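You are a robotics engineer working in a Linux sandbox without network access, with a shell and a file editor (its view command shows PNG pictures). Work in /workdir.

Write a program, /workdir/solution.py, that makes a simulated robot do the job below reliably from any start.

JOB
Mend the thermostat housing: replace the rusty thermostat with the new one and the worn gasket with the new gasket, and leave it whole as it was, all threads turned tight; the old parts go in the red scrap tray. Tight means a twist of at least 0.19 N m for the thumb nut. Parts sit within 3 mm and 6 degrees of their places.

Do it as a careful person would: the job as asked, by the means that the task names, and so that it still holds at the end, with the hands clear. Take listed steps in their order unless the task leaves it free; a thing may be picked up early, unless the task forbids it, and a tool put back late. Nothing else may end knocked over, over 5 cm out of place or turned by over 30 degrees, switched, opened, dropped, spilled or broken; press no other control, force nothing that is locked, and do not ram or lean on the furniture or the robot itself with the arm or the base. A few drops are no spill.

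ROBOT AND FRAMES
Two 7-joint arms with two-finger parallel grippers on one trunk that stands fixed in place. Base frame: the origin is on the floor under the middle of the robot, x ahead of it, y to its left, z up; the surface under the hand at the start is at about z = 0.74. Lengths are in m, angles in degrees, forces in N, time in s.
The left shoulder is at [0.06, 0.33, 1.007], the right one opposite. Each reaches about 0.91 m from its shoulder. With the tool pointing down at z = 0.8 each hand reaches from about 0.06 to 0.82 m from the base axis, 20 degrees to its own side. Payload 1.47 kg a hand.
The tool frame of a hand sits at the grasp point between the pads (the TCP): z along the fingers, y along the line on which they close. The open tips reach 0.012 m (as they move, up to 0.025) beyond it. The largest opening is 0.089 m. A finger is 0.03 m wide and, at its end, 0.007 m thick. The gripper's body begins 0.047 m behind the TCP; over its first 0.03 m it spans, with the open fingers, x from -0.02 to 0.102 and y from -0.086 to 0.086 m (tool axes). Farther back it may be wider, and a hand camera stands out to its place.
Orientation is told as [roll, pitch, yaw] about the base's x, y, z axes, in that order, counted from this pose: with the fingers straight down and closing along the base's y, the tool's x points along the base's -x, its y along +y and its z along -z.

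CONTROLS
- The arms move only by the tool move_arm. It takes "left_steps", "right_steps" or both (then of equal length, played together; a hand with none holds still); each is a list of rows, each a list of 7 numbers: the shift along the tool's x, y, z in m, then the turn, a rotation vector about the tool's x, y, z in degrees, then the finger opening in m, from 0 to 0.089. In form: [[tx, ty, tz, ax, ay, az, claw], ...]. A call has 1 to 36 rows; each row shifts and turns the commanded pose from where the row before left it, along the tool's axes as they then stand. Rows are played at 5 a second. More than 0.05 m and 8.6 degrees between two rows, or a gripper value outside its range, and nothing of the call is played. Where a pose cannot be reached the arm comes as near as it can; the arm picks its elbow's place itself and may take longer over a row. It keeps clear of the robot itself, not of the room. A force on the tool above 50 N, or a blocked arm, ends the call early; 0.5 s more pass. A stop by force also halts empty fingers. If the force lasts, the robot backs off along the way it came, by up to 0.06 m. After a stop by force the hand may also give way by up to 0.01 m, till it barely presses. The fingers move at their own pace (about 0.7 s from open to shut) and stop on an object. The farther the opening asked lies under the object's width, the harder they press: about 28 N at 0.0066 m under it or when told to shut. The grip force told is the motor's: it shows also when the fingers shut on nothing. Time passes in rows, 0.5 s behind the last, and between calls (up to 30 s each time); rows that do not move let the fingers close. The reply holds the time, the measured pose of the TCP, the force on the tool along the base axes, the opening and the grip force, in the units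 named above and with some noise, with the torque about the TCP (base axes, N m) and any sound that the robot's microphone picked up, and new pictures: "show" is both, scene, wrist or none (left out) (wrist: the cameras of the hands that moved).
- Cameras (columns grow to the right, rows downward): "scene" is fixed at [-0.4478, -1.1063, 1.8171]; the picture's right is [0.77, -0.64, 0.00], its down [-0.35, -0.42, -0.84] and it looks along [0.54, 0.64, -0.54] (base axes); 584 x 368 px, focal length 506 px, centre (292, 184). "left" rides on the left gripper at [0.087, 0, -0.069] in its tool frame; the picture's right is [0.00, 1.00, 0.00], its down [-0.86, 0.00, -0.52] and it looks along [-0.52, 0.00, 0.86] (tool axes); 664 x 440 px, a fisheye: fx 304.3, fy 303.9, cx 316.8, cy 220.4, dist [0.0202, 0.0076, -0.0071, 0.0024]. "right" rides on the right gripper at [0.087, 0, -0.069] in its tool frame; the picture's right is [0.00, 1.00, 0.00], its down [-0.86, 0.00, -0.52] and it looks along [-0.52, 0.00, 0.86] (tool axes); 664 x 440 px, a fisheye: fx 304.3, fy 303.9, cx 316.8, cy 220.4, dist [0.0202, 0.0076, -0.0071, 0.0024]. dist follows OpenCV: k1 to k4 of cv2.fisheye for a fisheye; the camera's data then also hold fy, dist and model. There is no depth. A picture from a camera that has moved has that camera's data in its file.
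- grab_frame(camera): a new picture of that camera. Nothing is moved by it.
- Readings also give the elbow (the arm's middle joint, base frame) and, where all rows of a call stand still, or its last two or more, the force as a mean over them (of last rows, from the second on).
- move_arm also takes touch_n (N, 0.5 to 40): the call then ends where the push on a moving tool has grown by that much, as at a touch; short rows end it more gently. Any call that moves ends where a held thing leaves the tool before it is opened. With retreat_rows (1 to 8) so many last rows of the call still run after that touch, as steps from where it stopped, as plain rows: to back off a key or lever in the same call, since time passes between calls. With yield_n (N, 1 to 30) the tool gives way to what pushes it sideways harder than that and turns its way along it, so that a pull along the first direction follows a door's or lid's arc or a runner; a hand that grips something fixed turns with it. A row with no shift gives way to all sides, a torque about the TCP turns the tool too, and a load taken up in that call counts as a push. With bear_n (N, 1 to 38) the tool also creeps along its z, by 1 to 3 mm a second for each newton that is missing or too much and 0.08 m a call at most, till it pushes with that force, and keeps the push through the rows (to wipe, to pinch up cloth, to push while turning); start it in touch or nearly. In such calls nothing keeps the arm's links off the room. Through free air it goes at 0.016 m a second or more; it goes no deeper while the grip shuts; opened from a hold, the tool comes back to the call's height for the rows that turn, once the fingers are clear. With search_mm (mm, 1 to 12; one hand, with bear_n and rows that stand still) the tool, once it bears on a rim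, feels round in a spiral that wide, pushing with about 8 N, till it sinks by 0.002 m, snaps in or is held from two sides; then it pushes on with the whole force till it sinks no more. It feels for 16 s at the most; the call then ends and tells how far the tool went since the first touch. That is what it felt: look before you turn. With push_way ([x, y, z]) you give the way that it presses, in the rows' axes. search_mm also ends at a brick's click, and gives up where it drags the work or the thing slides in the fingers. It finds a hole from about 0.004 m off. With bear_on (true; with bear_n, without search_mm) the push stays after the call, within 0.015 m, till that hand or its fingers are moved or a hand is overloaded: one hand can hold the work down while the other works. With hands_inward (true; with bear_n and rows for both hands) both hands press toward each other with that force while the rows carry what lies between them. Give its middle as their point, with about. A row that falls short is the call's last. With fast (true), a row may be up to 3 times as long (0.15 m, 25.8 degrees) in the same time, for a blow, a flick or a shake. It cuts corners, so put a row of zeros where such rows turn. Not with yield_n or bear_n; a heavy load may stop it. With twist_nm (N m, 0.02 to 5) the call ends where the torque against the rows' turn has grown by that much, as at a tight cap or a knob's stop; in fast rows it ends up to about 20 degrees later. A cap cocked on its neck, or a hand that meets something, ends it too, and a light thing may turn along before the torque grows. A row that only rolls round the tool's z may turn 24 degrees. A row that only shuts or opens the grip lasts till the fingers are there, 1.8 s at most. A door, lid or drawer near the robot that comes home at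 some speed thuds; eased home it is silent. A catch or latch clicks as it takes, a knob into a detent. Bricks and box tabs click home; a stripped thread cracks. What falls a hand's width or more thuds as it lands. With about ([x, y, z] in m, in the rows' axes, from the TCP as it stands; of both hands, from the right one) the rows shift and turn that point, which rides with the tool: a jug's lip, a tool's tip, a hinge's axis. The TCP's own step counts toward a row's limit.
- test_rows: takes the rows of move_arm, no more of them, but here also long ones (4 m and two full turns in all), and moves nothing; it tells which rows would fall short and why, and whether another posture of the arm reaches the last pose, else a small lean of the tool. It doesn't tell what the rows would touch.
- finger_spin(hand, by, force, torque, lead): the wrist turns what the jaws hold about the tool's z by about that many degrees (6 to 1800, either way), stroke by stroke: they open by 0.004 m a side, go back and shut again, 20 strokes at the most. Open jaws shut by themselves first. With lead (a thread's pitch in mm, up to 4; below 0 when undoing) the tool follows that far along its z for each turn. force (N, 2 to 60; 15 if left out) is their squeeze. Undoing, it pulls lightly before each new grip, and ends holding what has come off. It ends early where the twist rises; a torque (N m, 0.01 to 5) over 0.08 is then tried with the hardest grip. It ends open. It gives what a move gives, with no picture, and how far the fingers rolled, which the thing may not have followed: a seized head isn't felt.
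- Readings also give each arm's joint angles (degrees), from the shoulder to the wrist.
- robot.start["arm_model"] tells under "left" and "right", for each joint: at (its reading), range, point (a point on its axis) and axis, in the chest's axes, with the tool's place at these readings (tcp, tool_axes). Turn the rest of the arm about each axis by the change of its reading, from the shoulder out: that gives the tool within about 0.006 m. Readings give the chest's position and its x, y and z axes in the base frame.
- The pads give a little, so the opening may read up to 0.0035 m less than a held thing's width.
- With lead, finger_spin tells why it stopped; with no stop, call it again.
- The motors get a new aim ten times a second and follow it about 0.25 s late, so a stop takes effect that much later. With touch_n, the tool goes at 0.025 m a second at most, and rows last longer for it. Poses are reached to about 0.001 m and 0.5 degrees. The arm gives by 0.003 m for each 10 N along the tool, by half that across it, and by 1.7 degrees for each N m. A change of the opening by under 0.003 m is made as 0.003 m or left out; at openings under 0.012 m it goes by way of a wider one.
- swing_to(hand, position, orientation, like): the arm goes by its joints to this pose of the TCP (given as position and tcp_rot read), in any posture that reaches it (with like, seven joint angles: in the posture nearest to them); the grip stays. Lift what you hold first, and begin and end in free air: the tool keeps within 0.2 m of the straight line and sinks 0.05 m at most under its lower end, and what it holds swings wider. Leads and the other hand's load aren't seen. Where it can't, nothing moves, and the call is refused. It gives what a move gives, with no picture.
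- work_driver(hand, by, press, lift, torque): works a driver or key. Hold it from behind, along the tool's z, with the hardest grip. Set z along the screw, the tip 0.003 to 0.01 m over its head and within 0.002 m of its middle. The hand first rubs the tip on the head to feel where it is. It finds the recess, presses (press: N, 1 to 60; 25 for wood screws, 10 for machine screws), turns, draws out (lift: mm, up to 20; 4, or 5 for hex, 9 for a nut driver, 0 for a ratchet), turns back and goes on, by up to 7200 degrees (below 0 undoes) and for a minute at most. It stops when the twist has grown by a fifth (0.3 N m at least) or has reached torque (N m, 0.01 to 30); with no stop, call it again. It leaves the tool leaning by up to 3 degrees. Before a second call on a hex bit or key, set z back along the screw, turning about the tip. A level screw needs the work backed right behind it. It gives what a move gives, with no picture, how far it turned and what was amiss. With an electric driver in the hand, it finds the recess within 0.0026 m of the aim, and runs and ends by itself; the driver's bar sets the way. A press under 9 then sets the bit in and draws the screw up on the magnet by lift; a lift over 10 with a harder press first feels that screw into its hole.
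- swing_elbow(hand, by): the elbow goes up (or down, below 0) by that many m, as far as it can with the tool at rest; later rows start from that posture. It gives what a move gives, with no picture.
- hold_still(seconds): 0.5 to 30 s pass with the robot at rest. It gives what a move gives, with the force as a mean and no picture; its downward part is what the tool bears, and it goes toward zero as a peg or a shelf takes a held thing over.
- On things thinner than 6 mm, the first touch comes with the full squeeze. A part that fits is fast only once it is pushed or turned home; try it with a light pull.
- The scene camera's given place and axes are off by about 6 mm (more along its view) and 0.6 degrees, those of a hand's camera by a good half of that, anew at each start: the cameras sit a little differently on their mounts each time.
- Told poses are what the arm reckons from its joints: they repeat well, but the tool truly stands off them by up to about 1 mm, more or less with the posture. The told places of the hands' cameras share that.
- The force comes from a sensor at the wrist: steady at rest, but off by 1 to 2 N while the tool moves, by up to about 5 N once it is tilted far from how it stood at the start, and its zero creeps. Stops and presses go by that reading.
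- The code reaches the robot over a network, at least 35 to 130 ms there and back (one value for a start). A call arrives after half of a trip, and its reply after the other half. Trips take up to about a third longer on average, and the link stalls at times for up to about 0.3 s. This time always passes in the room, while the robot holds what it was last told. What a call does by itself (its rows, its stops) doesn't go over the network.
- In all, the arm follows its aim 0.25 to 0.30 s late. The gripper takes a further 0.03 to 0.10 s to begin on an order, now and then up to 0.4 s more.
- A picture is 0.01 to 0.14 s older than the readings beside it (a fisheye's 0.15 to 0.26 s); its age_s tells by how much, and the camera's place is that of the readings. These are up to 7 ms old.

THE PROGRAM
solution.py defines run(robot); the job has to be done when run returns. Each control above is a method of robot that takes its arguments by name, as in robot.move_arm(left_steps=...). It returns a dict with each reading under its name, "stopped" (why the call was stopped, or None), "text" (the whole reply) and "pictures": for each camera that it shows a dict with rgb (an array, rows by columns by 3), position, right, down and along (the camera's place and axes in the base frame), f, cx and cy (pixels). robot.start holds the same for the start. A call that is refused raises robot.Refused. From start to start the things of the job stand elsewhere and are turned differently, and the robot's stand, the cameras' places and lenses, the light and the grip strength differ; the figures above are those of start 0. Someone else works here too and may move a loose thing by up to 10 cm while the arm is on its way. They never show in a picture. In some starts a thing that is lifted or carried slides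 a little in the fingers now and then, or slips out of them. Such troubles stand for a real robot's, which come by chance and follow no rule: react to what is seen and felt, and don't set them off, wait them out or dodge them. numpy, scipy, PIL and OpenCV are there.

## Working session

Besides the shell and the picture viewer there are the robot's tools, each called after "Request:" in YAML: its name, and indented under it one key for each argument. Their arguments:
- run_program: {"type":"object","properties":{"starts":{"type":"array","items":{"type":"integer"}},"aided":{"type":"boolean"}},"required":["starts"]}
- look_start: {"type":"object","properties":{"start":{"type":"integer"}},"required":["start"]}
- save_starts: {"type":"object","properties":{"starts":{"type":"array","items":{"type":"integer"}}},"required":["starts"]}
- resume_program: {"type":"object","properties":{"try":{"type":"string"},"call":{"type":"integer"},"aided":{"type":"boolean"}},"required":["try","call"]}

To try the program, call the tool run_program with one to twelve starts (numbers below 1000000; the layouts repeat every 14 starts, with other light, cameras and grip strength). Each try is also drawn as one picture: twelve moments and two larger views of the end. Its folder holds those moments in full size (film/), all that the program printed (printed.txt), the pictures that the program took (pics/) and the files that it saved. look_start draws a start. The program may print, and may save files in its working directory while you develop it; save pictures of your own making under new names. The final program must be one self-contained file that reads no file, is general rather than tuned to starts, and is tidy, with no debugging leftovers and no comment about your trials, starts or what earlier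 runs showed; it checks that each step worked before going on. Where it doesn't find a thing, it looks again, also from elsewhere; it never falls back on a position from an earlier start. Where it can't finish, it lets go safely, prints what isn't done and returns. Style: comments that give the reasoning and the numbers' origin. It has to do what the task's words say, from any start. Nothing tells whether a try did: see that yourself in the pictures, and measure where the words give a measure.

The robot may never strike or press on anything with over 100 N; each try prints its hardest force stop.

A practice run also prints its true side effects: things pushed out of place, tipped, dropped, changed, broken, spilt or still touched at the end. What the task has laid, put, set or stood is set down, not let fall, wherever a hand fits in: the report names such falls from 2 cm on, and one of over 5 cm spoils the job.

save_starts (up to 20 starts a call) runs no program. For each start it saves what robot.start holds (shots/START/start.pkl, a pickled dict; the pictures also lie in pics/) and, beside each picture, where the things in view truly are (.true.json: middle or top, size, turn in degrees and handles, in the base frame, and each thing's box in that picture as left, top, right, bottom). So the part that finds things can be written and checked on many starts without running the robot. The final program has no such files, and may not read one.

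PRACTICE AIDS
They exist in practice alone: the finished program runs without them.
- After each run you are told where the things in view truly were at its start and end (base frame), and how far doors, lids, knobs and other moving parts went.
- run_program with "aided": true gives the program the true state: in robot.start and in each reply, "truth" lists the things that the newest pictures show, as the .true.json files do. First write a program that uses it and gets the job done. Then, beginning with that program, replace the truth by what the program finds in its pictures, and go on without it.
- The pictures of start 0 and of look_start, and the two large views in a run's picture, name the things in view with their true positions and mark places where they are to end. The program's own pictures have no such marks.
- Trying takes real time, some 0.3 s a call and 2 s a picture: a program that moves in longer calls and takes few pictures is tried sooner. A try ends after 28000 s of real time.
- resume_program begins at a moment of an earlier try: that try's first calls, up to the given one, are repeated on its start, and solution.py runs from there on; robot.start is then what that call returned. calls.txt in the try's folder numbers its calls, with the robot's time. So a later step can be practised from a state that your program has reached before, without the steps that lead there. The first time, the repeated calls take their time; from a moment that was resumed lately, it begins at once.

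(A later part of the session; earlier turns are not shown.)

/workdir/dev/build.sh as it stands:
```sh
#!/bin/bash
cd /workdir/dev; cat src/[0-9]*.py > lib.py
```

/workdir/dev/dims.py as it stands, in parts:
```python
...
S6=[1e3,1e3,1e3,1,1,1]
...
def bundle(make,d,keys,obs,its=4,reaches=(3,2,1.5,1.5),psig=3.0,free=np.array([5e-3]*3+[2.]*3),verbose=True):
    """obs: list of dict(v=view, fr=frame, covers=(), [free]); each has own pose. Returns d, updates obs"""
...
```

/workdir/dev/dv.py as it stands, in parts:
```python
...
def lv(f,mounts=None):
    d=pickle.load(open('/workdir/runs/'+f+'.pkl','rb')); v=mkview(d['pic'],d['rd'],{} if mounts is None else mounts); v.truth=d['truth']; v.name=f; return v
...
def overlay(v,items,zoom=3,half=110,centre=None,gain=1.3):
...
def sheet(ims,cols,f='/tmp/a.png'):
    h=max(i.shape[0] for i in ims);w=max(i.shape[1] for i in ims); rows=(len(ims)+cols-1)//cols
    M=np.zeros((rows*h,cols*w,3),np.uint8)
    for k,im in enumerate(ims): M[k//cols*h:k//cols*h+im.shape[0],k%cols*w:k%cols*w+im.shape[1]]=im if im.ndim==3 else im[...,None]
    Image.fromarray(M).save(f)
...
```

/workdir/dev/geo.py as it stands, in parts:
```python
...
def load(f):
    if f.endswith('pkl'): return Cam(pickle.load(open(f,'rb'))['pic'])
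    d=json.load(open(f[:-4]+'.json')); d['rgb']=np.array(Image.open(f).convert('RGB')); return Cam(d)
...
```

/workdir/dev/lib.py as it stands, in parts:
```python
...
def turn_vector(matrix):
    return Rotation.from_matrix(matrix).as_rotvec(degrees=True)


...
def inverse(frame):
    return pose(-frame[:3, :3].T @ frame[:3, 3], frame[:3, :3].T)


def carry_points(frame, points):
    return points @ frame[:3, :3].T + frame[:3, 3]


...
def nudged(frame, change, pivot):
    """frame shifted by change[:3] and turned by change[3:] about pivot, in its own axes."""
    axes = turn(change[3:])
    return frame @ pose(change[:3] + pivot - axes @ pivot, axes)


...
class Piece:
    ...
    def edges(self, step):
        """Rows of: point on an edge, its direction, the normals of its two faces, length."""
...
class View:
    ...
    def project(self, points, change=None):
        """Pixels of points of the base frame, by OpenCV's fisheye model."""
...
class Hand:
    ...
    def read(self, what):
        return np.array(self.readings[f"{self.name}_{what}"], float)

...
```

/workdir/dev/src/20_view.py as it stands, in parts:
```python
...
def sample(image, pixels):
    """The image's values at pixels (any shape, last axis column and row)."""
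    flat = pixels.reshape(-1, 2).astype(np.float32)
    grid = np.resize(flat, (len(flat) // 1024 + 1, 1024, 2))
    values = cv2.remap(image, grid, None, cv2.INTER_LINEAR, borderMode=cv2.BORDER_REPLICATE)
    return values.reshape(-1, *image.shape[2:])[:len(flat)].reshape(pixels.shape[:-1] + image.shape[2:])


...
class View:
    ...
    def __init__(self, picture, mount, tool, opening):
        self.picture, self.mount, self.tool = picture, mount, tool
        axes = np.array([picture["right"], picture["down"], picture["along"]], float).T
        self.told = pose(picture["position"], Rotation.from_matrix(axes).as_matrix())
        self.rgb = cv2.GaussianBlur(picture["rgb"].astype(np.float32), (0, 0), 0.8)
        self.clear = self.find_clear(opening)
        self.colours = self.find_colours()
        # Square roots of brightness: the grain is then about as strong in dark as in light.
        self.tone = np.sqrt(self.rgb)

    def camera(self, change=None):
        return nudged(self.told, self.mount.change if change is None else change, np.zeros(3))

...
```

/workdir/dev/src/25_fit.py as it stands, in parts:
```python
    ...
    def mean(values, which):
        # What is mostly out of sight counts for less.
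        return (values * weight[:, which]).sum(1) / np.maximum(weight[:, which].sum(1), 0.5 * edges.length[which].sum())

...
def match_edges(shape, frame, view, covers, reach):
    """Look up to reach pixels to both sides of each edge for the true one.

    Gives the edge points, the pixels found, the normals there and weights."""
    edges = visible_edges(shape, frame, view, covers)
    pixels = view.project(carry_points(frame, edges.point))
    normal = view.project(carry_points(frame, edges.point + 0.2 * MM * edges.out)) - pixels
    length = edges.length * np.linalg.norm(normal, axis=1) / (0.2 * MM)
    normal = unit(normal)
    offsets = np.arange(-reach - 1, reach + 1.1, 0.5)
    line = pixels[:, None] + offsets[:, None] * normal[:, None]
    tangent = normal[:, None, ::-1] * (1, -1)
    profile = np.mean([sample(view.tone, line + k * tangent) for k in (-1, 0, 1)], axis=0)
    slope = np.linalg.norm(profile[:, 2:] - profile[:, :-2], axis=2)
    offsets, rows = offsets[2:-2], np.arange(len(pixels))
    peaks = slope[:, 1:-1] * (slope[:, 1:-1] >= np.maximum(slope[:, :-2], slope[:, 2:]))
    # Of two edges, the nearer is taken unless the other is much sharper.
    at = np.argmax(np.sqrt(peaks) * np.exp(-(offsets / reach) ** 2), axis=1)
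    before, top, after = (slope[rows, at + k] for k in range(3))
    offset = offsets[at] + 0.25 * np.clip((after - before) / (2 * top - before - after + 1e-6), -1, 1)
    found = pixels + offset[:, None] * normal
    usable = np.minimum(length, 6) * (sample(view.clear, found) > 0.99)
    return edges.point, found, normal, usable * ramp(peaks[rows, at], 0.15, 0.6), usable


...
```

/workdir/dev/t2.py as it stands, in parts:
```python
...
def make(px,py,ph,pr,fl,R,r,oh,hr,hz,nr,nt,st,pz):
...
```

```bash
cd /workdir/dev; python - <<'EOF'
import re
s=open('src/25_fit.py').read()
s=s.replace("""    profile = np.mean([sample(view.tone, line + k * tangent) for k in (-1, 0, 1)], axis=0)
    slope = np.linalg.norm(profile[:, 2:] - profile[:, :-2], axis=2)
""","""    profile = np.mean([sample(view.light, line + k * tangent) for k in (-1, 0, 1)], axis=0)
    # Scaled so that a step counts as it would in view.tone.
    profile *= 0.23 * (profile.mean(1, keepdims=True) + 1) ** -0.77
    slope = np.linalg.norm(profile[:, 2:] - profile[:, :-2], axis=2)
""")
open('src/25_fit.py','w').write(s)
s=open('src/20_view.py').read()
s=s.replace("""        self.tone = np.sqrt(self.rgb)
""","""        self.tone = np.sqrt(self.rgb)
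        # Without the display gamma of 2.2, blur leaves an edge in its place.
        self.light = cv2.GaussianBlur(picture["rgb"].astype(np.float32) ** 2.2, (0, 0), 0.6)
""")
open('src/20_view.py','w').write(s)
EOF
./build.sh; cat > t4.py <<'EOF'
from t2 import *
d0,out=pickle.load(open('/tmp/hb.pkl','rb'))
obs=[]
for o in out:
    v=lv(o['name']); v.told0=v.told; v.told=o['cam']; obs.append(dict(o,v=v))
d=dict(px=63.5,py=107,ph=4,pr=9.2,fl=52,R=38.2,r=15.2,oh=10,hr=12.9,hz=23,nr=8.8,nt=32,st=54,pz=0)
d=bundle(make,d,[],obs,its=8,reaches=(4,4,3,3,2,2,1.5),verbose=False)
d=bundle(make,d,['px','py','ph','pr','fl','R','r','hr','hz','nr','pz'],obs,its=8,reaches=(2,1.5))
pickle.dump((d,[{k:x for k,x in o.items() if k!='v'} for o in obs]),open('/tmp/hb2.pkl','wb'))
for o in obs:
    cam=o['H']@inverse(o['fr'])@o['cam']; e=inverse(o['told'])@cam
    # error at a point 0.2 m ahead, in camera axes
    p=np.array([0,0,0.2]); 
    print(o['name'],'q%.2f'%o['q'],e[:3,3]*1e3,turn_vector(e[:3,:3]),(carry_points(e,p)-p)*1e3, 'sd',np.sqrt(np.diag(o['cov']))*S6)
sh=make(**d)
sheet([overlay(o['v'],[(sh,o['fr'])],zoom=4,half=110) for o in obs if o['name'][-2:]=='c3'][:4],2)
EOF
time python t4.py
```

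```text
0 q 0.684 {'px': 63.42, 'py': 106.8, 'ph': 4.46, 'pr': 9.48, 'fl': 52.49, 'R': 38.11, 'r': 15.16, 'hr': 12.92, 'hz': 22.96, 'nr': 8.75, 'pz': 1.47}
1 q 0.697 {'px': 63.4, 'py': 106.76, 'ph': 4.59, 'pr': 9.5, 'fl': 52.69, 'R': 38.1, 'r': 15.16, 'hr': 12.93, 'hz': 22.97, 'nr': 8.74, 'pz': 2.05}
2 q 0.699 {'px': 63.41, 'py': 106.77, 'ph': 4.56, 'pr': 9.53, 'fl': 52.81, 'R': 38.09, 'r': 15.16, 'hr': 12.94, 'hz': 22.99, 'nr': 8.73, 'pz': 2.51}
3 q 0.696 {'px': 63.45, 'py': 106.82, 'ph': 4.4, 'pr': 9.52, 'fl': 52.89, 'R': 38.1, 'r': 15.16, 'hr': 12.95, 'hz': 23.03, 'nr': 8.72, 'pz': 2.93}
4 q 0.701 {'px': 63.5, 'py': 106.88, 'ph': 4.22, 'pr': 9.53, 'fl': 52.96, 'R': 38.1, 'r': 15.18, 'hr': 12.96, 'hz': 23.05, 'nr': 8.72, 'pz': 3.33}
5 q 0.715 {'px': 63.53, 'py': 106.94, 'ph': 4.07, 'pr': 9.52, 'fl': 53.03, 'R': 38.11, 'r': 15.18, 'hr': 12.97, 'hz': 23.09, 'nr': 8.72, 'pz': 3.64}
6 q 0.722 {'px': 63.52, 'py': 106.95, 'ph': 4.06, 'pr': 9.49, 'fl': 53.08, 'R': 38.11, 'r': 15.18, 'hr': 12.97, 'hz': 23.11, 'nr': 8.71, 'pz': 3.85}
7 q 0.723 {'px': 63.52, 'py': 106.95, 'ph': 4.07, 'pr': 9.49, 'fl': 53.09, 'R': 38.11, 'r': 15.18, 'hr': 12.97, 'hz': 23.11, 'nr': 8.71, 'pz': 3.93}
sd {'px': 0.03, 'py': 0.04, 'ph': 0.09, 'pr': 0.08, 'fl': 0.06, 'R': 0.02, 'r': 0.02, 'hr': 0.01, 'hz': 0.06, 'nr': 0.02, 'pz': 0.1}
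013_start0/009l_c0 q0.78 [-3.71  4.94 -1.86] [ 0.7   0.8  -0.07] [-0.91  2.48 -1.89] sd [0.06 0.08 0.17 0.06 0.06 0.05]
013_start0/015l_c1 q0.55 [-3.18  3.09 -0.01] [ 0.14  0.6  -0.16] [-1.08  2.6  -0.02] sd [0.08 0.08 0.18 0.06 0.07 0.07]
013_start0/017l_c2 q0.74 [-3.68  3.98 -1.24] [ 0.46  0.44 -0.32] [-2.16  2.38 -1.25] sd [0.05 0.08 0.19 0.06 0.06 0.05]
013_start0/022l_c3 q0.73 [-7.46 -1.49  0.21] [-0.5   1.47 -0.01] [-2.32  0.25  0.14] sd [0.26 0.14 0.27 0.08 0.17 0.09]
013_start0/031r_c0 q0.81 [ 2.98  3.38 -0.77] [ 0.62 -0.05 -0.35] [ 2.8   1.22 -0.78] sd [0.09 0.07 0.18 0.06 0.07 0.05]
013_start0/036r_c1 q0.72 [ 0.44  2.77 -0.94] [ 0.29  0.08 -0.24] [ 0.72  1.76 -0.95] sd [0.06 0.07 0.18 0.06 0.06 0.05]
013_start0/038r_c2 q0.82 [ 0.37  5.81 -0.99] [ 0.7   0.41 -0.13] [ 1.8   3.35 -1.01] sd [0.06 0.09 0.19 0.06 0.06 0.06]
013_start0/043r_c3 q0.80 [ 3.26  4.52 -1.39] [ 0.7  -0.06 -0.15] [ 3.04  2.08 -1.4 ] sd [0.17 0.13 0.24 0.09 0.12 0.08]
013_start5/009l_c0 q0.73 [-0.88  7.18  2.33] [ 0.37  0.21 -0.15] [-0.14  5.89  2.33] sd [0.06 0.08 0.19 0.06 0.06 0.06]
013_start5/014l_c1 q0.53 [-0.96  5.25  3.89] [-0.44  0.04 -0.31] [-0.82  6.78  3.89] sd [0.08 0.07 0.17 0.06 0.07 0.07]
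013_start5/016l_c2 q0.73 [-0.83  5.82  2.45] [-0.09 -0.38 -0.49] [-2.16  6.14  2.44] sd [0.05 0.08 0.19 0.07 0.06 0.05]
013_start5/023l_c3 q0.73 [-3.26  2.1   4.09] [-0.66  0.42 -0.28] [-1.77  4.41  4.07] sd [0.25 0.11 0.24 0.08 0.16 0.09]
013_start5/032r_c0 q0.83 [ 0.41  4.17 -1.85] [ 0.8  -0.14 -0.36] [-0.07  1.37 -1.87] sd [0.08 0.08 0.19 0.06 0.06 0.05]
013_start5/037r_c1 q0.60 [-1.27  2.57 -1.31] [ 0.5  -0.12 -0.2 ] [-1.69  0.82 -1.32] sd [0.07 0.06 0.17 0.06 0.06 0.06]
013_start5/039r_c2 q0.81 [-1.62  5.63 -2.23] [ 0.92  0.2  -0.04] [-0.94  2.42 -2.26] sd [0.05 0.09 0.21 0.07 0.06 0.06]
013_start5/044r_c3 q0.79 [ 0.59  4.54 -2.14] [ 0.83 -0.17 -0.07] [-0.    1.63 -2.16] sd [0.18 0.14 0.25 0.09 0.12 0.08]
013_start6/010l_c0 q0.77 [-1.85  4.63 -2.37] [ 0.68 -0.25  0.4 ] [-2.71  2.24 -2.38] sd [0.06 0.08 0.18 0.06 0.06 0.06]
013_start6/015l_c1 q0.42 [-0.01  0.01 -1.38] [-0.57 -0.47  0.67] [-1.67  1.98 -1.4 ] sd [0.1  0.08 0.21 0.07 0.09 0.07]
013_start6/017l_c2 q0.72 [-0.92  4.08 -1.71] [ 0.26 -0.54  0.16] [-2.81  3.18 -1.72] sd [0.05 0.08 0.2  0.07 0.06 0.05]
013_start6/022l_c3 q0.73 [-4.52 -0.66  0.11] [-0.56  0.27  0.38] [-3.58  1.3   0.1 ] sd [0.26 0.14 0.26 0.08 0.16 0.09]
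013_start6/031r_c0 q0.84 [-0.84  2.15 -5.51] [ 0.31 -0.27 -0.13] [-1.8   1.06 -5.51] sd [0.1  0.08 0.2  0.06 0.07 0.05]
013_start6/036r_c1 q0.79 [-2.97  2.46 -4.94] [ 0.06  0.01 -0.08] [-2.93  2.23 -4.94] sd [0.05 0.07 0.18 0.06 0.06 0.05]
013_start6/038r_c2 q0.84 [-2.31  4.48 -5.09] [0.67 0.26 0.09] [-1.39  2.13 -5.11] sd [0.06 0.09 0.19 0.07 0.05 0.06]
013_start6/043r_c3 q0.77 [ 0.35  3.58 -6.03] [ 0.71 -0.22  0.07] [-0.4   1.11 -6.05] sd [0.19 0.14 0.27 0.09 0.12 0.07]
013_start7/008l_c0 q0.79 [-1.2   3.78  3.93] [1.42 0.16 0.05] [-0.63 -1.17  3.87] sd [0.06 0.07 0.18 0.06 0.06 0.05]
013_start7/014l_c1 q0.52 [-1.42  1.14  4.96] [ 0.83  0.21 -0.1 ] [-0.7  -1.77  4.94] sd [0.07 0.07 0.17 0.06 0.07 0.06]
013_start7/016l_c2 q0.77 [-0.08  1.88  4.14] [ 1.03 -0.19 -0.23] [-0.73 -1.71  4.11] sd [0.05 0.07 0.18 0.06 0.05 0.05]
013_start7/021l_c3 q0.74 [-2.82 -1.58  6.13] [0.37 0.59 0.03] [-0.78 -2.88  6.11] sd [0.27 0.13 0.26 0.08 0.17 0.09]
013_start7/030r_c0 q0.75 [ 2.4   0.05 -5.12] [ 0.46  0.04 -0.31] [ 2.54 -1.55 -5.13] sd [0.11 0.09 0.21 0.07 0.08 0.06]
013_start7/035r_c1 q0.66 [ 0.65 -1.44 -6.19] [ 0.31  0.26 -0.33] [ 1.55 -2.51 -6.19] sd [0.06 0.08 0.2  0.06 0.07 0.06]
013_start7/037r_c2 q0.77 [-1.88  1.63 -5.6 ] [ 0.74  0.63 -0.15] [ 0.32 -0.96 -5.63] sd [0.06 0.1  0.19 0.07 0.06 0.06]
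013_start7/042r_c3 q0.74 [ 0.1   1.61 -6.35] [ 0.81  0.31 -0.14] [ 1.17 -1.21 -6.37] sd [0.19 0.14 0.26 0.09 0.13 0.08]
013_start8/008l_c0 q0.75 [0.43 3.26 0.69] [0.77 0.32 0.21] [1.56 0.59 0.67] sd [0.06 0.08 0.19 0.06 0.06 0.06]
013_start8/013l_c1 q0.45 [-0.21 -0.85  2.38] [-0.54  0.29  0.22] [0.79 1.03 2.37] sd [0.08 0.08 0.2  0.07 0.07 0.07]
013_start8/016l_c2 q0.70 [0.45 1.8  1.28] [ 0.3  -0.2  -0.09] [-0.27  0.75  1.27] sd [0.05 0.08 0.19 0.07 0.06 0.05]
013_start8/021l_c3 q0.77 [-3.29 -3.04  2.42] [-0.32  0.82  0.26] [-0.43 -1.91  2.39] sd [0.26 0.19 0.28 0.1  0.16 0.1 ]
013_start8/030r_c0 q0.77 [1.15 4.63 3.91] [ 0.77 -0.32  0.3 ] [0.04 1.94 3.89] sd [0.08 0.08 0.2  0.07 0.06 0.05]
013_start8/035r_c1 q0.61 [1.14 2.25 3.47] [ 0.59 -0.24  0.43] [0.3  0.17 3.46] sd [0.06 0.07 0.17 0.06 0.06 0.06]
013_start8/038r_c2 q0.78 [-1.39  3.92  2.52] [ 0.75 -0.07  0.43] [-1.63  1.3   2.51] sd [0.05 0.09 0.2  0.07 0.06 0.06]
013_start8/043r_c3 q0.79 [1.05 3.65 2.83] [ 0.71 -0.48  0.38] [-0.63  1.15  2.81] sd [0.17 0.14 0.24 0.09 0.12 0.08]
013_start9/009l_c0 q0.77 [-1.23  6.   -5.94] [0.9  0.17 0.05] [-0.64  2.84 -5.97] sd [0.07 0.08 0.19 0.06 0.06 0.06]
013_start9/014l_c1 q0.51 [ 0.92  2.07 -4.74] [0.06 0.08 0.05] [ 1.21  1.86 -4.74] sd [0.09 0.08 0.2  0.07 0.07 0.07]
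013_start9/016l_c2 q0.75 [ 1.24  5.31 -5.44] [ 0.45 -0.2  -0.08] [ 0.53  3.73 -5.45] sd [0.05 0.08 0.19 0.06 0.06 0.05]
013_start9/023l_c3 q0.74 [-2.33  0.39 -2.97] [-0.41  0.48  0.03] [-0.66  1.84 -2.99] sd [0.25 0.11 0.24 0.08 0.16 0.09]
013_start9/032r_c0 q0.80 [ -3.32   4.3  -11.38] [ 0.69  0.05 -0.28] [ -3.15   1.89 -11.4 ] sd [0.09 0.09 0.2  0.07 0.07 0.05]
013_start9/037r_c1 q0.55 [ -0.75   2.9  -10.94] [0.4  0.2  0.05] [ -0.05   1.51 -10.95] sd [0.07 0.07 0.21 0.06 0.08 0.07]
013_start9/040r_c2 q0.77 [ -3.36   2.74 -13.89] [ 0.88  0.41 -0.06] [ -1.94  -0.34 -13.91] sd [0.06 0.1  0.23 0.07 0.06 0.06]
013_start9/045r_c3 q0.74 [ -3.61   3.25 -13.36] [0.99 0.33 0.13] [ -2.47  -0.2  -13.39] sd [0.19 0.14 0.27 0.09 0.12 0.08]
013_start10/009l_c0 q0.80 [-3.33  4.03 -2.39] [0.98 0.51 0.34] [-1.53  0.61 -2.43] sd [0.06 0.08 0.18 0.06 0.06 0.05]
013_start10/015l_c1 q0.55 [-2.46  0.78 -1.73] [0.38 0.45 0.24] [-0.89 -0.55 -1.74] sd [0.08 0.09 0.19 0.06 0.07 0.07]
013_start10/017l_c2 q0.78 [-1.23  2.73 -2.03] [0.64 0.12 0.05] [-0.81  0.48 -2.04] sd [0.05 0.08 0.18 0.06 0.06 0.05]
013_start10/023l_c3 q0.75 [-5.13 -2.22  0.22] [-0.28  1.07  0.36] [-1.39 -1.24  0.19] sd [0.27 0.14 0.28 0.08 0.17 0.09]
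013_start10/032r_c0 q0.83 [ 0.2   4.67 -7.28] [ 0.53 -0.07 -0.01] [-0.06  2.83 -7.29] sd [0.11 0.08 0.2  0.06 0.08 0.06]
013_start10/037r_c1 q0.78 [-0.6   2.05 -8.69] [0.22 0.11 0.01] [-0.23  1.29 -8.69] sd [0.05 0.08 0.18 0.06 0.05 0.05]
013_start10/039r_c2 q0.82 [-3.62  4.84 -8.14] [0.76 0.4  0.12] [-2.23  2.18 -8.16] sd [0.06 0.09 0.2  0.07 0.06 0.06]
013_start10/045r_c3 q0.83 [ 0.05  5.17 -8.7 ] [ 0.74 -0.19  0.15] [-0.6   2.59 -8.72] sd [0.17 0.14 0.23 0.09 0.12 0.07]
013_start11/009l_c0 q0.71 [ -0.97   5.39 -14.25] [0.62 0.19 0.18] [ -0.31   3.23 -14.26] sd [0.07 0.09 0.2  0.07 0.07 0.06]
013_start11/014l_c1 q0.52 [  0.8    1.29 -13.58] [0.03 0.01 0.08] [  0.82   1.2  -13.58] sd [0.09 0.08 0.2  0.07 0.07 0.07]
013_start11/017l_c2 q0.69 [  2.14   3.47 -13.97] [ 0.35 -0.08  0.04] [  1.88   2.24 -13.97] sd [0.06 0.09 0.22 0.07 0.06 0.06]
013_start11/024l_c3 q0.72 [ -1.26  -0.83 -11.51] [-0.7   0.6   0.23] [  0.84   1.61 -11.54] sd [0.24 0.11 0.23 0.08 0.17 0.1 ]
013_start11/033r_c0 q0.81 [1.5  2.96 4.76] [ 0.59  0.31 -0.01] [2.59 0.9  4.74] sd [0.08 0.08 0.18 0.06 0.06 0.05]
013_start11/038r_c1 q0.64 [3.   1.02 4.31] [0.46 0.35 0.18] [ 4.22 -0.59  4.3 ] sd [0.06 0.06 0.16 0.05 0.06 0.06]
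013_start11/041r_c2 q0.74 [0.21 2.83 2.02] [0.96 0.49 0.27] [ 1.93 -0.54  1.99] sd [0.06 0.09 0.2  0.07 0.06 0.06]
013_start11/046r_c3 q0.81 [2.17 0.6  2.95] [0.49 0.05 0.17] [ 2.34 -1.12  2.95] sd [0.17 0.14 0.23 0.1  0.12 0.08]
013_start12/009l_c0 q0.79 [ 1.79  2.79 -0.04] [0.59 0.54 0.44] [ 3.69  0.72 -0.06] sd [0.06 0.08 0.17 0.06 0.06 0.06]
013_start12/014l_c1 q0.58 [1.47 0.26 1.07] [0.05 0.17 0.06] [2.06 0.09 1.07] sd [0.07 0.06 0.16 0.06 0.06 0.06]
013_start12/016l_c2 q0.77 [ 2.14  1.53 -0.1 ] [ 0.57 -0.01  0.07] [ 2.12 -0.47 -0.11] sd [0.05 0.08 0.18 0.07 0.05 0.05]
013_start12/021l_c3 q0.69 [-0.36 -2.43  2.21] [-0.21  0.8   0.35] [ 2.43 -1.7   2.19] sd [0.28 0.13 0.28 0.09 0.18 0.1 ]
013_start12/030r_c0 q0.83 [ 6.09  0.94 -1.82] [ 0.13 -0.09  0.29] [ 5.76  0.51 -1.82] sd [0.12 0.08 0.2  0.06 0.08 0.06]
013_start12/035r_c1 q0.80 [ 4.48 -1.36 -3.12] [-0.1   0.04  0.3 ] [ 4.62 -1.02 -3.12] sd [0.05 0.07 0.17 0.05 0.05 0.04]
013_start12/037r_c2 q0.79 [ 1.14  1.92 -2.64] [0.31 0.51 0.64] [ 2.94  0.86 -2.65] sd [0.07 0.1  0.21 0.07 0.06 0.06]
013_start12/042r_c3 q0.81 [ 5.07  2.45 -3.04] [ 0.51 -0.1   0.53] [ 4.71  0.66 -3.05] sd [0.18 0.13 0.25 0.09 0.12 0.08]
013_start13/009l_c0 q0.73 [-1.69  6.14 -3.48] [0.67 0.3  0.2 ] [-0.62  3.8  -3.49] sd [0.07 0.09 0.21 0.07 0.06 0.06]
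013_start13/014l_c1 q0.52 [ 0.22  4.59 -2.03] [0.04 0.07 0.06] [ 0.45  4.44 -2.03] sd [0.08 0.09 0.19 0.07 0.07 0.07]
013_start13/016l_c2 q0.70 [-0.04  5.71 -2.37] [ 0.27 -0.24  0.01] [-0.87  4.78 -2.38] sd [0.05 0.08 0.2  0.07 0.06 0.05]
013_start13/023l_c3 q0.66 [-2.4   2.05 -0.8 ] [-0.37  0.3   0.14] [-1.34  3.36 -0.81] sd [0.28 0.12 0.28 0.09 0.17 0.1 ]
013_start13/032r_c0 q0.81 [-2.34  0.73  2.91] [ 0.68 -0.23 -0.02] [-3.16 -1.65  2.89] sd [0.08 0.08 0.18 0.06 0.06 0.05]
013_start13/037r_c1 q0.54 [-4.08  0.92  3.31] [ 0.72 -0.3   0.19] [-5.11 -1.6   3.3 ] sd [0.07 0.06 0.18 0.06 0.07 0.07]
013_start13/040r_c2 q0.73 [-2.92  3.37  3.08] [ 0.87 -0.23  0.1 ] [-3.71  0.34  3.05] sd [0.05 0.09 0.21 0.07 0.06 0.06]
013_start13/045r_c3 q0.78 [-2.2   2.74  2.94] [ 0.86 -0.28  0.19] [-3.17 -0.28  2.91] sd [0.17 0.13 0.24 0.08 0.11 0.07]
real	0m14.911s
user	0m14.070s
sys	0m1.124s
```

View /tmp/a.png

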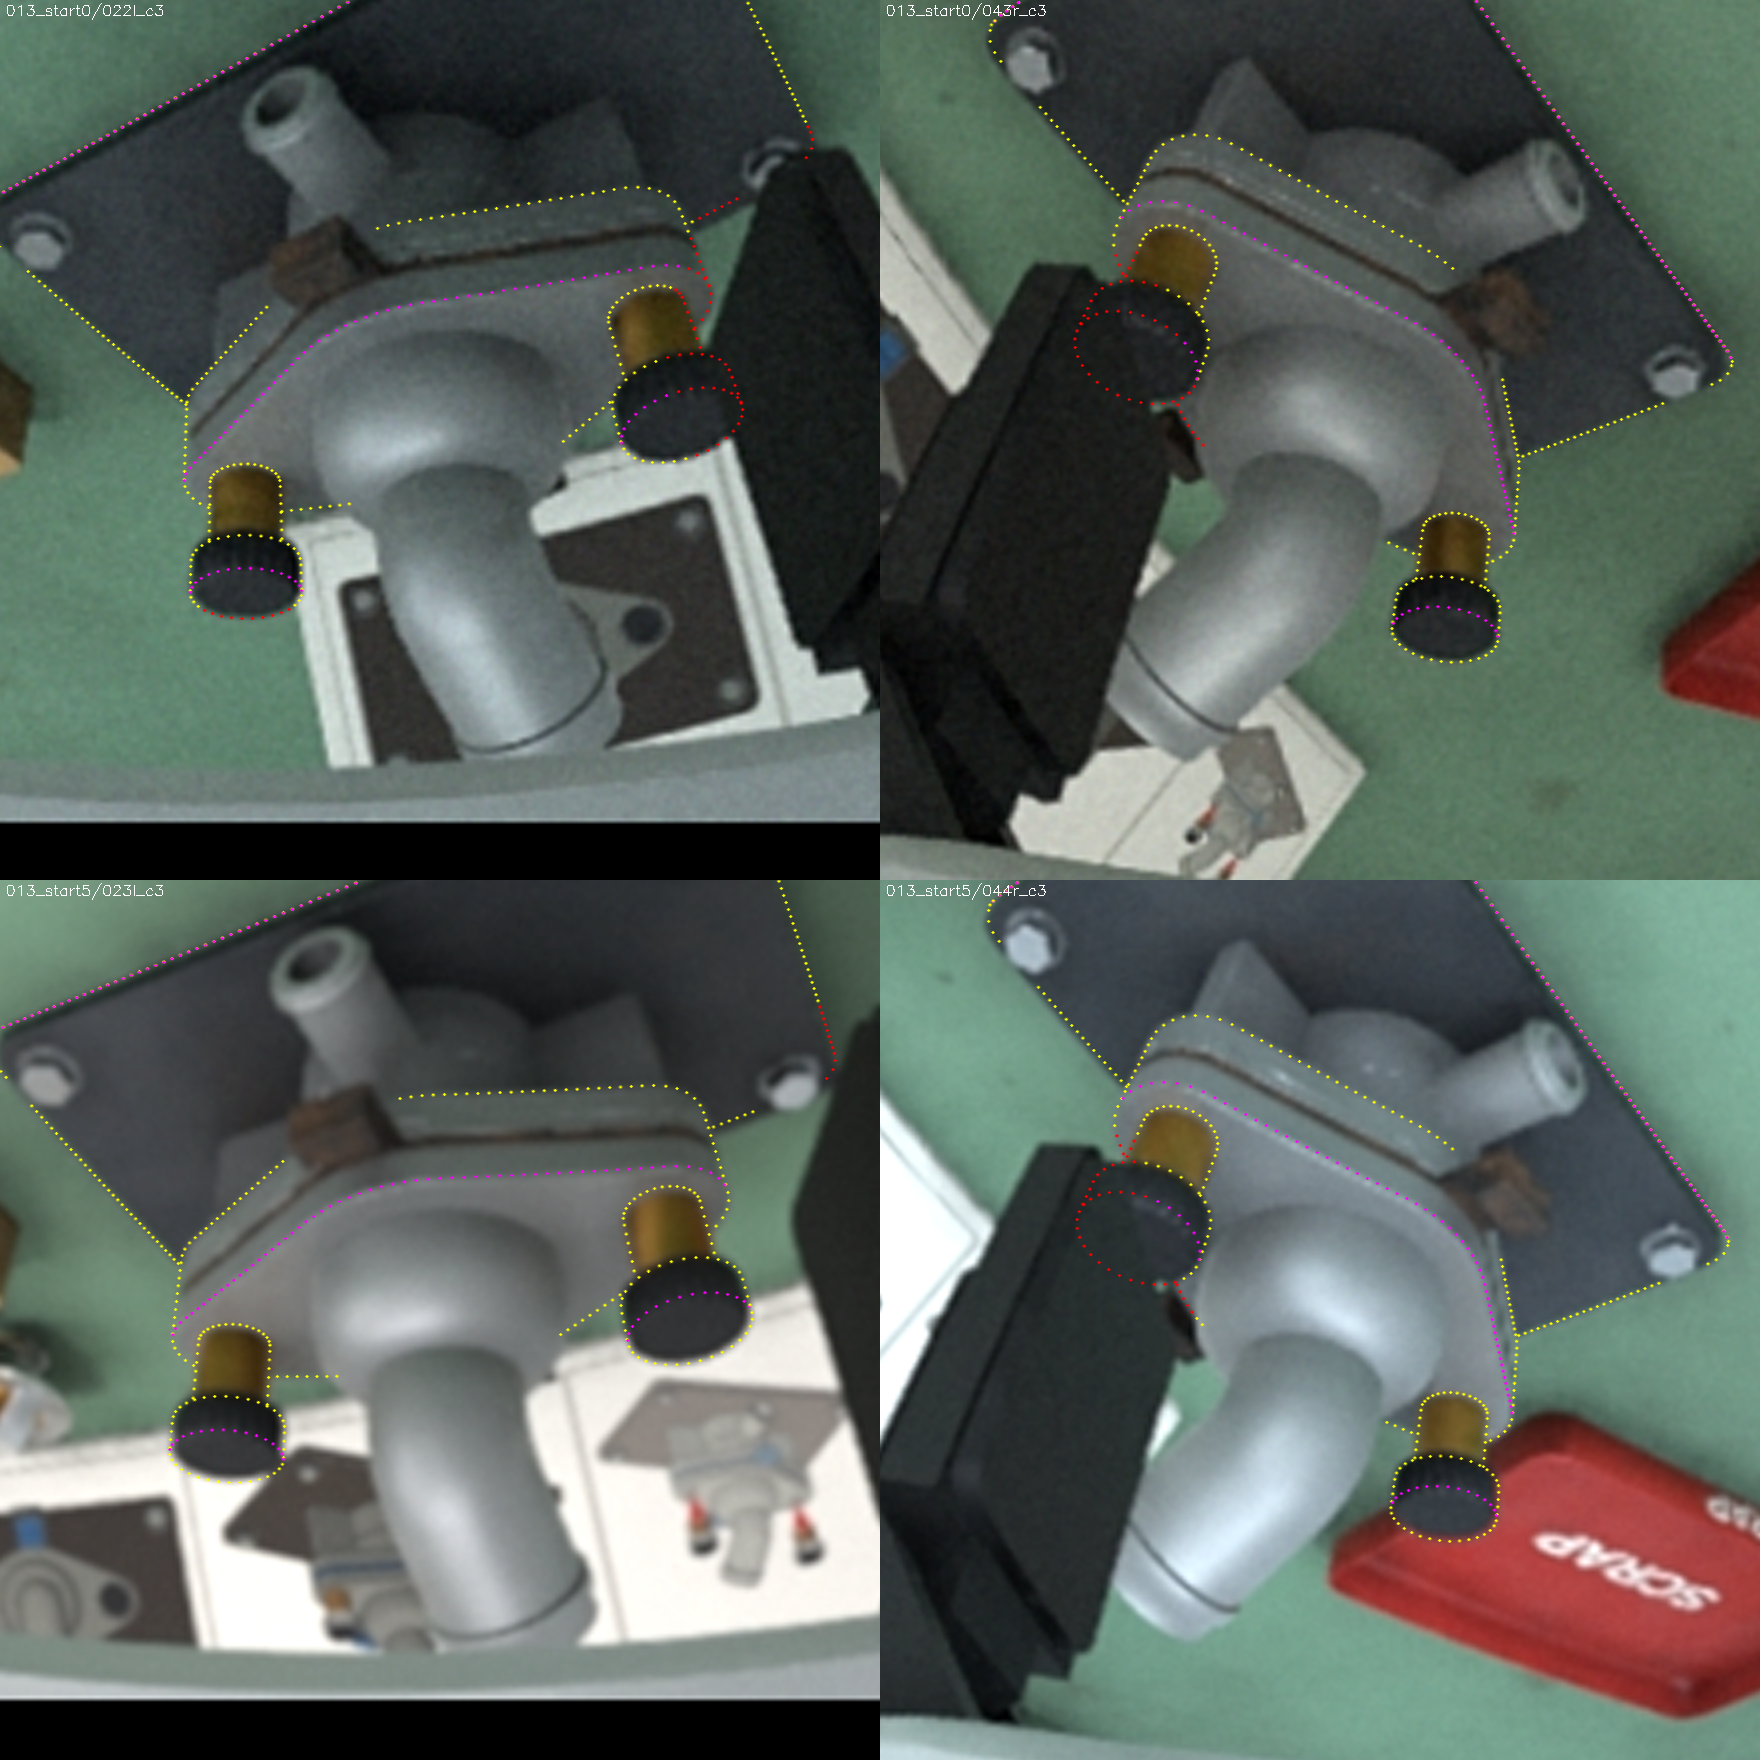

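```bash
cd /workdir/dev; python - <<'EOF'
s=open('src/25_fit.py').read()
s=s.replace("""    usable = np.minimum(length, 6) * (sample(view.clear, found) > 0.99)
""","""    # A crease within 4 pixels of a rim would be mistaken for it.
    apart = pixels[:, None] - pixels[edges.rim]
    crowded = (np.abs((apart * normal[:, None]).sum(2)) < 4) & (np.linalg.norm(apart, axis=2) < 7)
    usable = np.minimum(length, 6) * (sample(view.clear, found) > 0.99) * (edges.rim | ~crowded.any(1))
""")
open('src/25_fit.py','w').write(s)
EOF
./build.sh; cat >> dims.py <<'EOF'
def bundle2(make,d,keys,obs,its=6,reaches=(3,2,1.5),psig=3.0,vs=np.array([5e-4]*3+[.1]*3),intr=0,verbose=True):
    """obs: dict(v, obj=dict(fr,free,x)), shared mounts through v.mount; per-view error about the TCP in o['e']"""
    d=dict(d); mounts=list({id(o['v'].mount):o['v'].mount for o in obs}.values()); objs=list({id(o['obj']):o['obj'] for o in obs}.values())
    MS=np.array([3e-3,3e-3,7e-3,.5,.5,.5]); IS=np.array([.02,3,3])*max(intr,1e-6)
    for m in mounts:
        if not hasattr(m,'k'): m.k=np.zeros(3)
    for b in objs: b.setdefault('x',np.zeros(6))
    for o in obs: o.setdefault('e',np.zeros(6)); o['v'].told0=getattr(o['v'],'told0',o['v'].told); o['v'].p0=getattr(o['v'],'p0',dict(o['v'].picture))
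    nk=len(keys); im={id(m):nk+9*i for i,m in enumerate(mounts)}; io={id(b):nk+9*len(mounts)+6*i for i,b in enumerate(objs)}; iv0=nk+9*len(mounts)+6*len(objs); N=iv0+6*len(obs)
    def setv(o,e,k):
        v=o['v']; v.told=nudged(v.tool,e*vs,np.zeros(3))@inverse(v.tool)@v.told0; k=k*IS
        v.picture=dict(v.p0,f=v.p0['f']*(1+k[0]),fy=v.p0['fy']*(1+k[0]),cx=v.p0['cx']+k[1],cy=v.p0['cy']+k[2])
    for it in range(its):
        reach=reaches[min(it,len(reaches)-1)]; sh=make(**d); per=[]
        for k in keys:
            e=dict(d); e[k]+=0.1; s2=make(**e); per.append((s2.rows,cKDTree(s2.rows[:,:3])))
        A=np.eye(N); A[:nk,:nk]/=psig**2; b=np.zeros(N)
        for m in mounts: b[im[id(m)]:im[id(m)]+9]=-np.r_[m.change/MS,m.k]
        for ob in objs: b[io[id(ob)]:io[id(ob)]+6]=-ob['x']
        for n,o in enumerate(obs):
            v=o['v']; ob=o['obj']; mt=v.mount; setv(o,o['e'],mt.k); b[iv0+6*n:iv0+6*n+6]=-o['e']
            F=lambda x:nudged(ob['fr'],x*ob['free'],np.zeros(3)); fr=F(ob['x']); o['fr']=fr
            P,found,nrm,w,us=match_edges(sh,fr,v,o.get('covers',()),reach)
            f=lambda fr,P,ch=None:((v.project(carry_points(fr,P),ch)-found)*nrm).sum(1)
            m=f(fr,P); J=[]; I6=np.eye(6)*0.01
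            for rows,tree in per:
                i=tree.query(P)[1]; q=rows[i,:3]-P; dd=rows[i,3:6]; q-=(q*dd).sum(1)[:,None]*dd; q[np.linalg.norm(q,axis=1)>0.25e-3]=0
                J.append((f(fr,P+q)-m)/0.1)
            J+=[(f(fr,P,mt.change+I6[j]*MS)-m)/0.01 for j in range(6)]
            for j in range(3): setv(o,o['e'],mt.k+I6[j,:3]); J.append((f(fr,P)-m)/0.01)
            setv(o,o['e'],mt.k)
            J+=[(f(F(ob['x']+I6[j]),P)-m)/0.01 for j in range(6)]
            for j in range(6): setv(o,o['e']+I6[j],mt.k); J.append((f(fr,P)-m)/0.01)
            J=np.array(J).T; idx=np.r_[np.arange(nk),im[id(mt)]+np.arange(9),io[id(ob)]+np.arange(6),iv0+6*n+np.arange(6)]
            W=w/20/0.09/(1+(m/(0.4*reach))**2)**2
            A[np.ix_(idx,idx)]+=J.T@(J*W[:,None]); b[idx]-=J.T@(W*m); o['q']=(w*(np.abs(m)<0.5)).sum()/(us.sum()+1e-9)
        x=np.linalg.solve(A,b)
        for k,dx in zip(keys,x): d[k]+=dx
        for m in mounts: m.change=m.change+x[im[id(m)]:][:6]*MS; m.k=m.k+x[im[id(m)]+6:][:3]
        for ob in objs: ob['x']=ob['x']+x[io[id(ob)]:][:6]
        for n,o in enumerate(obs): o['e']=o['e']+x[iv0+6*n:][:6]; setv(o,o['e'],o['v'].mount.k); o['fr']=nudged(o['obj']['fr'],o['obj']['x']*o['obj']['free'],np.zeros(3))
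        if verbose and (it==its-1 or verbose>1): print(it,'q %.3f'%np.mean([o['q'] for o in obs]),{k:round(float(d[k]),2) for k in keys},'view err rms',np.sqrt(np.mean([(o['e']*vs*S6)**2 for o in obs],axis=0)),flush=True)
    return d
EOF
cat > t4.py <<'EOF'
from t2 import *
d0,out=pickle.load(open('/tmp/hb2.pkl','rb'))
obs=[]; M={}; OB={}
for o in out:
    v=lv(o['name'],M.setdefault(o['st'],{})); obs.append(dict(v=v,obj=OB.setdefault(o['st'],dict(fr=o['H'],free=np.full(6,1e-9)))))
    if o['name'][-2:]=='c2':
        e=inverse(o['told'])@o['H']@inverse(o['fr'])@o['cam']; v.mount.change=np.r_[e[:3,3],turn_vector(e[:3,:3])]
d=dict(px=62.8,py=106,ph=6,pr=9.2,fl=52,R=38.2,r=15.2,oh=10,hr=12.9,hz=23,nr=8.8,nt=32,st=54,pz=0)
d=bundle2(make,d,[],obs,its=4,reaches=(5,4,3,3))
keys=['px','py','ph','pr','fl','R','r','hr','hz','nr','nt','oh','st']
d=bundle2(make,d,keys,obs,its=8,reaches=(3,3,2,2,1.5),verbose=2)
for st in M: print(st,{h:m.change*S6 for h,m in M[st].items()})
for k in range(8): print(obs[k]['v'].name,np.mean([o['e'] for o in obs[k::8]],axis=0)*[.5,.5,.5,.1,.1,.1],np.std([o['e'] for o in obs[k::8]],axis=0)*[.5,.5,.5,.1,.1,.1],np.mean([o['q'] for o in obs[k::8]]))
pickle.dump((d,{st:{h:m.change for h,m in M[st].items()} for st in M}),open('/tmp/hb3.pkl','wb'))
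sh=make(**d)
sheet([overlay(o['v'],[(sh,o['fr'])],zoom=3.5,half=120) for o in obs[8:12]],2)
d=bundle2(make,d,keys,obs,its=5,reaches=(2,1.5),intr=1)
for st in M: print(st,{h:(m.change*S6,m.k*[2,3,3]) for h,m in M[st].items()})
EOF
time python t4.py
```

```text
3 q 0.728 {} view err rms [0.6  0.58 0.36 0.1  0.09 0.04]
0 q 0.743 {'px': 62.34, 'py': 105.39, 'ph': 6.86, 'pr': 8.89, 'fl': 51.84, 'R': 38.03, 'r': 15.01, 'hr': 12.82, 'hz': 21.34, 'nr': 8.98, 'nt': 30.76, 'oh': 8.87, 'st': 53.99} view err rms [0.49 0.53 0.22 0.07 0.07 0.03]
1 q 0.775 {'px': 62.3, 'py': 105.34, 'ph': 6.96, 'pr': 8.86, 'fl': 51.87, 'R': 38.03, 'r': 15.0, 'hr': 12.8, 'hz': 21.02, 'nr': 9.02, 'nt': 30.67, 'oh': 8.75, 'st': 54.02} view err rms [0.49 0.54 0.2  0.07 0.07 0.03]
2 q 0.783 {'px': 62.24, 'py': 105.28, 'ph': 7.01, 'pr': 8.88, 'fl': 51.88, 'R': 38.01, 'r': 14.98, 'hr': 12.8, 'hz': 20.91, 'nr': 9.03, 'nt': 30.58, 'oh': 8.69, 'st': 53.99} view err rms [0.49 0.53 0.18 0.07 0.07 0.02]
3 q 0.783 {'px': 62.23, 'py': 105.27, 'ph': 7.03, 'pr': 8.85, 'fl': 51.88, 'R': 38.0, 'r': 14.98, 'hr': 12.8, 'hz': 20.88, 'nr': 9.04, 'nt': 30.55, 'oh': 8.67, 'st': 53.99} view err rms [0.49 0.54 0.17 0.07 0.07 0.02]
4 q 0.783 {'px': 62.21, 'py': 105.24, 'ph': 7.05, 'pr': 8.85, 'fl': 51.88, 'R': 37.99, 'r': 14.97, 'hr': 12.8, 'hz': 20.85, 'nr': 9.04, 'nt': 30.51, 'oh': 8.65, 'st': 53.97} view err rms [0.48 0.53 0.16 0.07 0.06 0.02]
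5 q 0.784 {'px': 62.2, 'py': 105.22, 'ph': 7.06, 'pr': 8.86, 'fl': 51.89, 'R': 37.98, 'r': 14.97, 'hr': 12.8, 'hz': 20.84, 'nr': 9.04, 'nt': 30.49, 'oh': 8.64, 'st': 53.97} view err rms [0.49 0.54 0.15 0.07 0.06 0.02]
6 q 0.781 {'px': 62.21, 'py': 105.23, 'ph': 7.05, 'pr': 8.86, 'fl': 51.9, 'R': 37.99, 'r': 14.98, 'hr': 12.81, 'hz': 20.87, 'nr': 9.04, 'nt': 30.5, 'oh': 8.65, 'st': 53.97} view err rms [0.49 0.54 0.15 0.07 0.06 0.02]
7 q 0.785 {'px': 62.21, 'py': 105.23, 'ph': 7.05, 'pr': 8.86, 'fl': 51.88, 'R': 37.98, 'r': 14.98, 'hr': 12.81, 'hz': 20.86, 'nr': 9.04, 'nt': 30.48, 'oh': 8.64, 'st': 53.97} view err rms [0.48 0.53 0.16 0.07 0.06 0.02]
0 {'left': array([-3.59,  0.05,  1.04, -0.23,  0.61, -0.19]), 'right': array([ 1.4 ,  0.82,  1.05, -0.  ,  0.15, -0.29])}
5 {'left': array([-0.87,  2.29,  4.92, -0.65, -0.08, -0.32]), 'right': array([-1.07,  0.71,  0.27,  0.15,  0.06, -0.22])}
6 {'left': array([-1.19,  0.17,  0.46, -0.28, -0.38,  0.3 ]), 'right': array([-1.55,  0.02, -3.31, -0.09, -0.04, -0.05])}
7 {'left': array([-0.74, -1.42,  6.44,  0.46,  0.02, -0.1 ]), 'right': array([ 0.65, -2.49, -3.73,  0.08,  0.24, -0.29])}
8 {'left': array([ 0.29, -1.83,  3.59, -0.28,  0.07,  0.07]), 'right': array([-0.05,  0.26,  5.28,  0.11, -0.18,  0.37])}
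9 {'left': array([ 0.26,  1.05, -3.06, -0.1 , -0.02, -0.02]), 'right': array([ -2.56,  -0.29, -10.18,   0.13,   0.21,  -0.05])}
10 {'left': array([-2.16, -1.26,  0.29,  0.01,  0.32,  0.2 ]), 'right': array([-1.23,  1.2 , -6.09,  0.08,  0.11,  0.02])}
11 {'left': array([  0.82,  -0.27, -11.58,  -0.31,   0.02,   0.09]), 'right': array([ 1.36, -1.62,  5.59, -0.01,  0.36,  0.13])}
12 {'left': array([ 1.99, -2.23,  2.43, -0.2 ,  0.19,  0.19]), 'right': array([ 4.11, -1.44, -0.39, -0.14,  0.09,  0.35])}
13 {'left': array([-0.27,  1.75, -0.49, -0.3 , -0.05,  0.12]), 'right': array([-3.12, -1.56,  5.  ,  0.15, -0.2 ,  0.05])}
013_start0/009l_c0 [ 0.23  0.17 -0.17 -0.05  0.05 -0.01] [0.33 0.59 0.11 0.07 0.05 0.01] 0.8151280949473415
013_start0/015l_c1 [-0.24  0.28 -0.05 -0.03 -0.03 -0.02] [0.51 0.37 0.11 0.06 0.06 0.01] 0.5813931819140874
013_start0/017l_c2 [-0.08 -0.23  0.07  0.03 -0.05  0.01] [0.29 0.45 0.12 0.06 0.04 0.01] 0.77637645778509
013_start0/022l_c3 [ 0.09 -0.24  0.15  0.05  0.02  0.02] [0.34 0.23 0.13 0.03 0.04 0.01] 0.8421220070469273
013_start0/031r_c0 [-0.06  0.14 -0.11  0.03 -0.03 -0.01] [0.62 0.5  0.1  0.06 0.06 0.01] 0.8445373229808608
013_start0/036r_c1 [ 0.06  0.09  0.16 -0.03 -0.    0.01] [0.58 0.84 0.09 0.09 0.07 0.02] 0.6919623549340725
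013_start0/038r_c2 [ 0.01 -0.21  0.03 -0.    0.01 -0.  ] [0.58 0.43 0.1  0.05 0.05 0.02] 0.8300057134971315
013_start0/043r_c3 [-0.   -0.02 -0.08 -0.01  0.03  0.  ] [0.34 0.37 0.1  0.04 0.04 0.03] 0.8957681074421957
4 q 0.784 {'px': 62.19, 'py': 105.18, 'ph': 7.04, 'pr': 8.87, 'fl': 51.9, 'R': 37.98, 'r': 14.97, 'hr': 12.81, 'hz': 20.85, 'nr': 9.05, 'nt': 30.44, 'oh': 8.65, 'st': 53.98} view err rms [0.48 0.53 0.15 0.07 0.06 0.02]
0 {'left': (array([-3.64,  0.08,  0.44, -0.12,  0.39, -0.2 ]), array([ 0.24, -1.17, -0.52])), 'right': (array([ 1.4 ,  0.82,  0.38,  0.15,  0.04, -0.29]), array([ 0.27, -0.6 , -0.81]))}
5 {'left': (array([-0.89,  2.28,  4.53, -0.46, -0.15, -0.33]), array([ 0.17, -0.4 , -1.02])), 'right': (array([-1.05,  0.85, -0.63,  0.05,  0.01, -0.22]), array([ 0.33, -0.24,  0.68]))}
6 {'left': (array([-1.13,  0.23, -0.29, -0.21, -0.25,  0.31]), array([ 0.3 ,  0.74, -0.28])), 'right': (array([-1.58,  0.04, -3.54,  0.01, -0.1 , -0.06]), array([ 0.11, -0.39, -0.54]))}
7 {'left': (array([-0.77, -1.41,  6.3 ,  0.35, -0.05, -0.1 ]), array([ 0.08, -0.37,  0.59])), 'right': (array([ 0.61, -2.51, -4.23,  0.03,  0.11, -0.3 ]), array([ 0.19, -0.77,  0.24]))}
8 {'left': (array([ 0.19, -1.87,  3.86, -0.25, -0.02,  0.06]), array([-0.07, -0.58, -0.21])), 'right': (array([ 0.04,  0.52,  3.91,  0.12, -0.07,  0.38]), array([0.51, 0.66, 0.24]))}
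9 {'left': (array([ 0.24,  1.04, -3.33,  0.03, -0.02, -0.02]), array([ 0.13, -0.07, -0.68])), 'right': (array([ -2.53,  -0.25, -10.87,  -0.16,  -0.  ,  -0.07]), array([ 0.26, -1.11,  1.59]))}
10 {'left': (array([-2.28, -1.28,  0.36,  0.04,  0.14,  0.19]), array([ 0.01, -1.08, -0.19])), 'right': (array([-1.22,  1.18, -6.37,  0.1 ,  0.07,  0.01]), array([ 0.12, -0.17, -0.15]))}
11 {'left': (array([  0.81,  -0.32, -12.3 ,  -0.06,  -0.04,   0.1 ]), array([ 0.3 , -0.36, -1.4 ])), 'right': (array([ 1.35, -1.56,  5.81, -0.2 ,  0.23,  0.12]), array([-0.06, -0.74,  1.07]))}
12 {'left': (array([ 1.95, -2.08,  1.51, -0.15,  0.2 ,  0.18]), array([ 0.35,  0.02, -0.09])), 'right': (array([ 4.11, -1.35, -1.24,  0.02,  0.12,  0.34]), array([ 0.33,  0.15, -0.77]))}
13 {'left': (array([-0.32,  1.68, -1.21, -0.18,  0.07,  0.13]), array([ 0.27,  0.56, -0.67])), 'right': (array([-3.07, -1.52,  4.03,  0.2 , -0.17,  0.05]), array([ 0.37,  0.26, -0.23]))}
real	0m25.292s
user	0m24.591s
sys	0m0.880s
```

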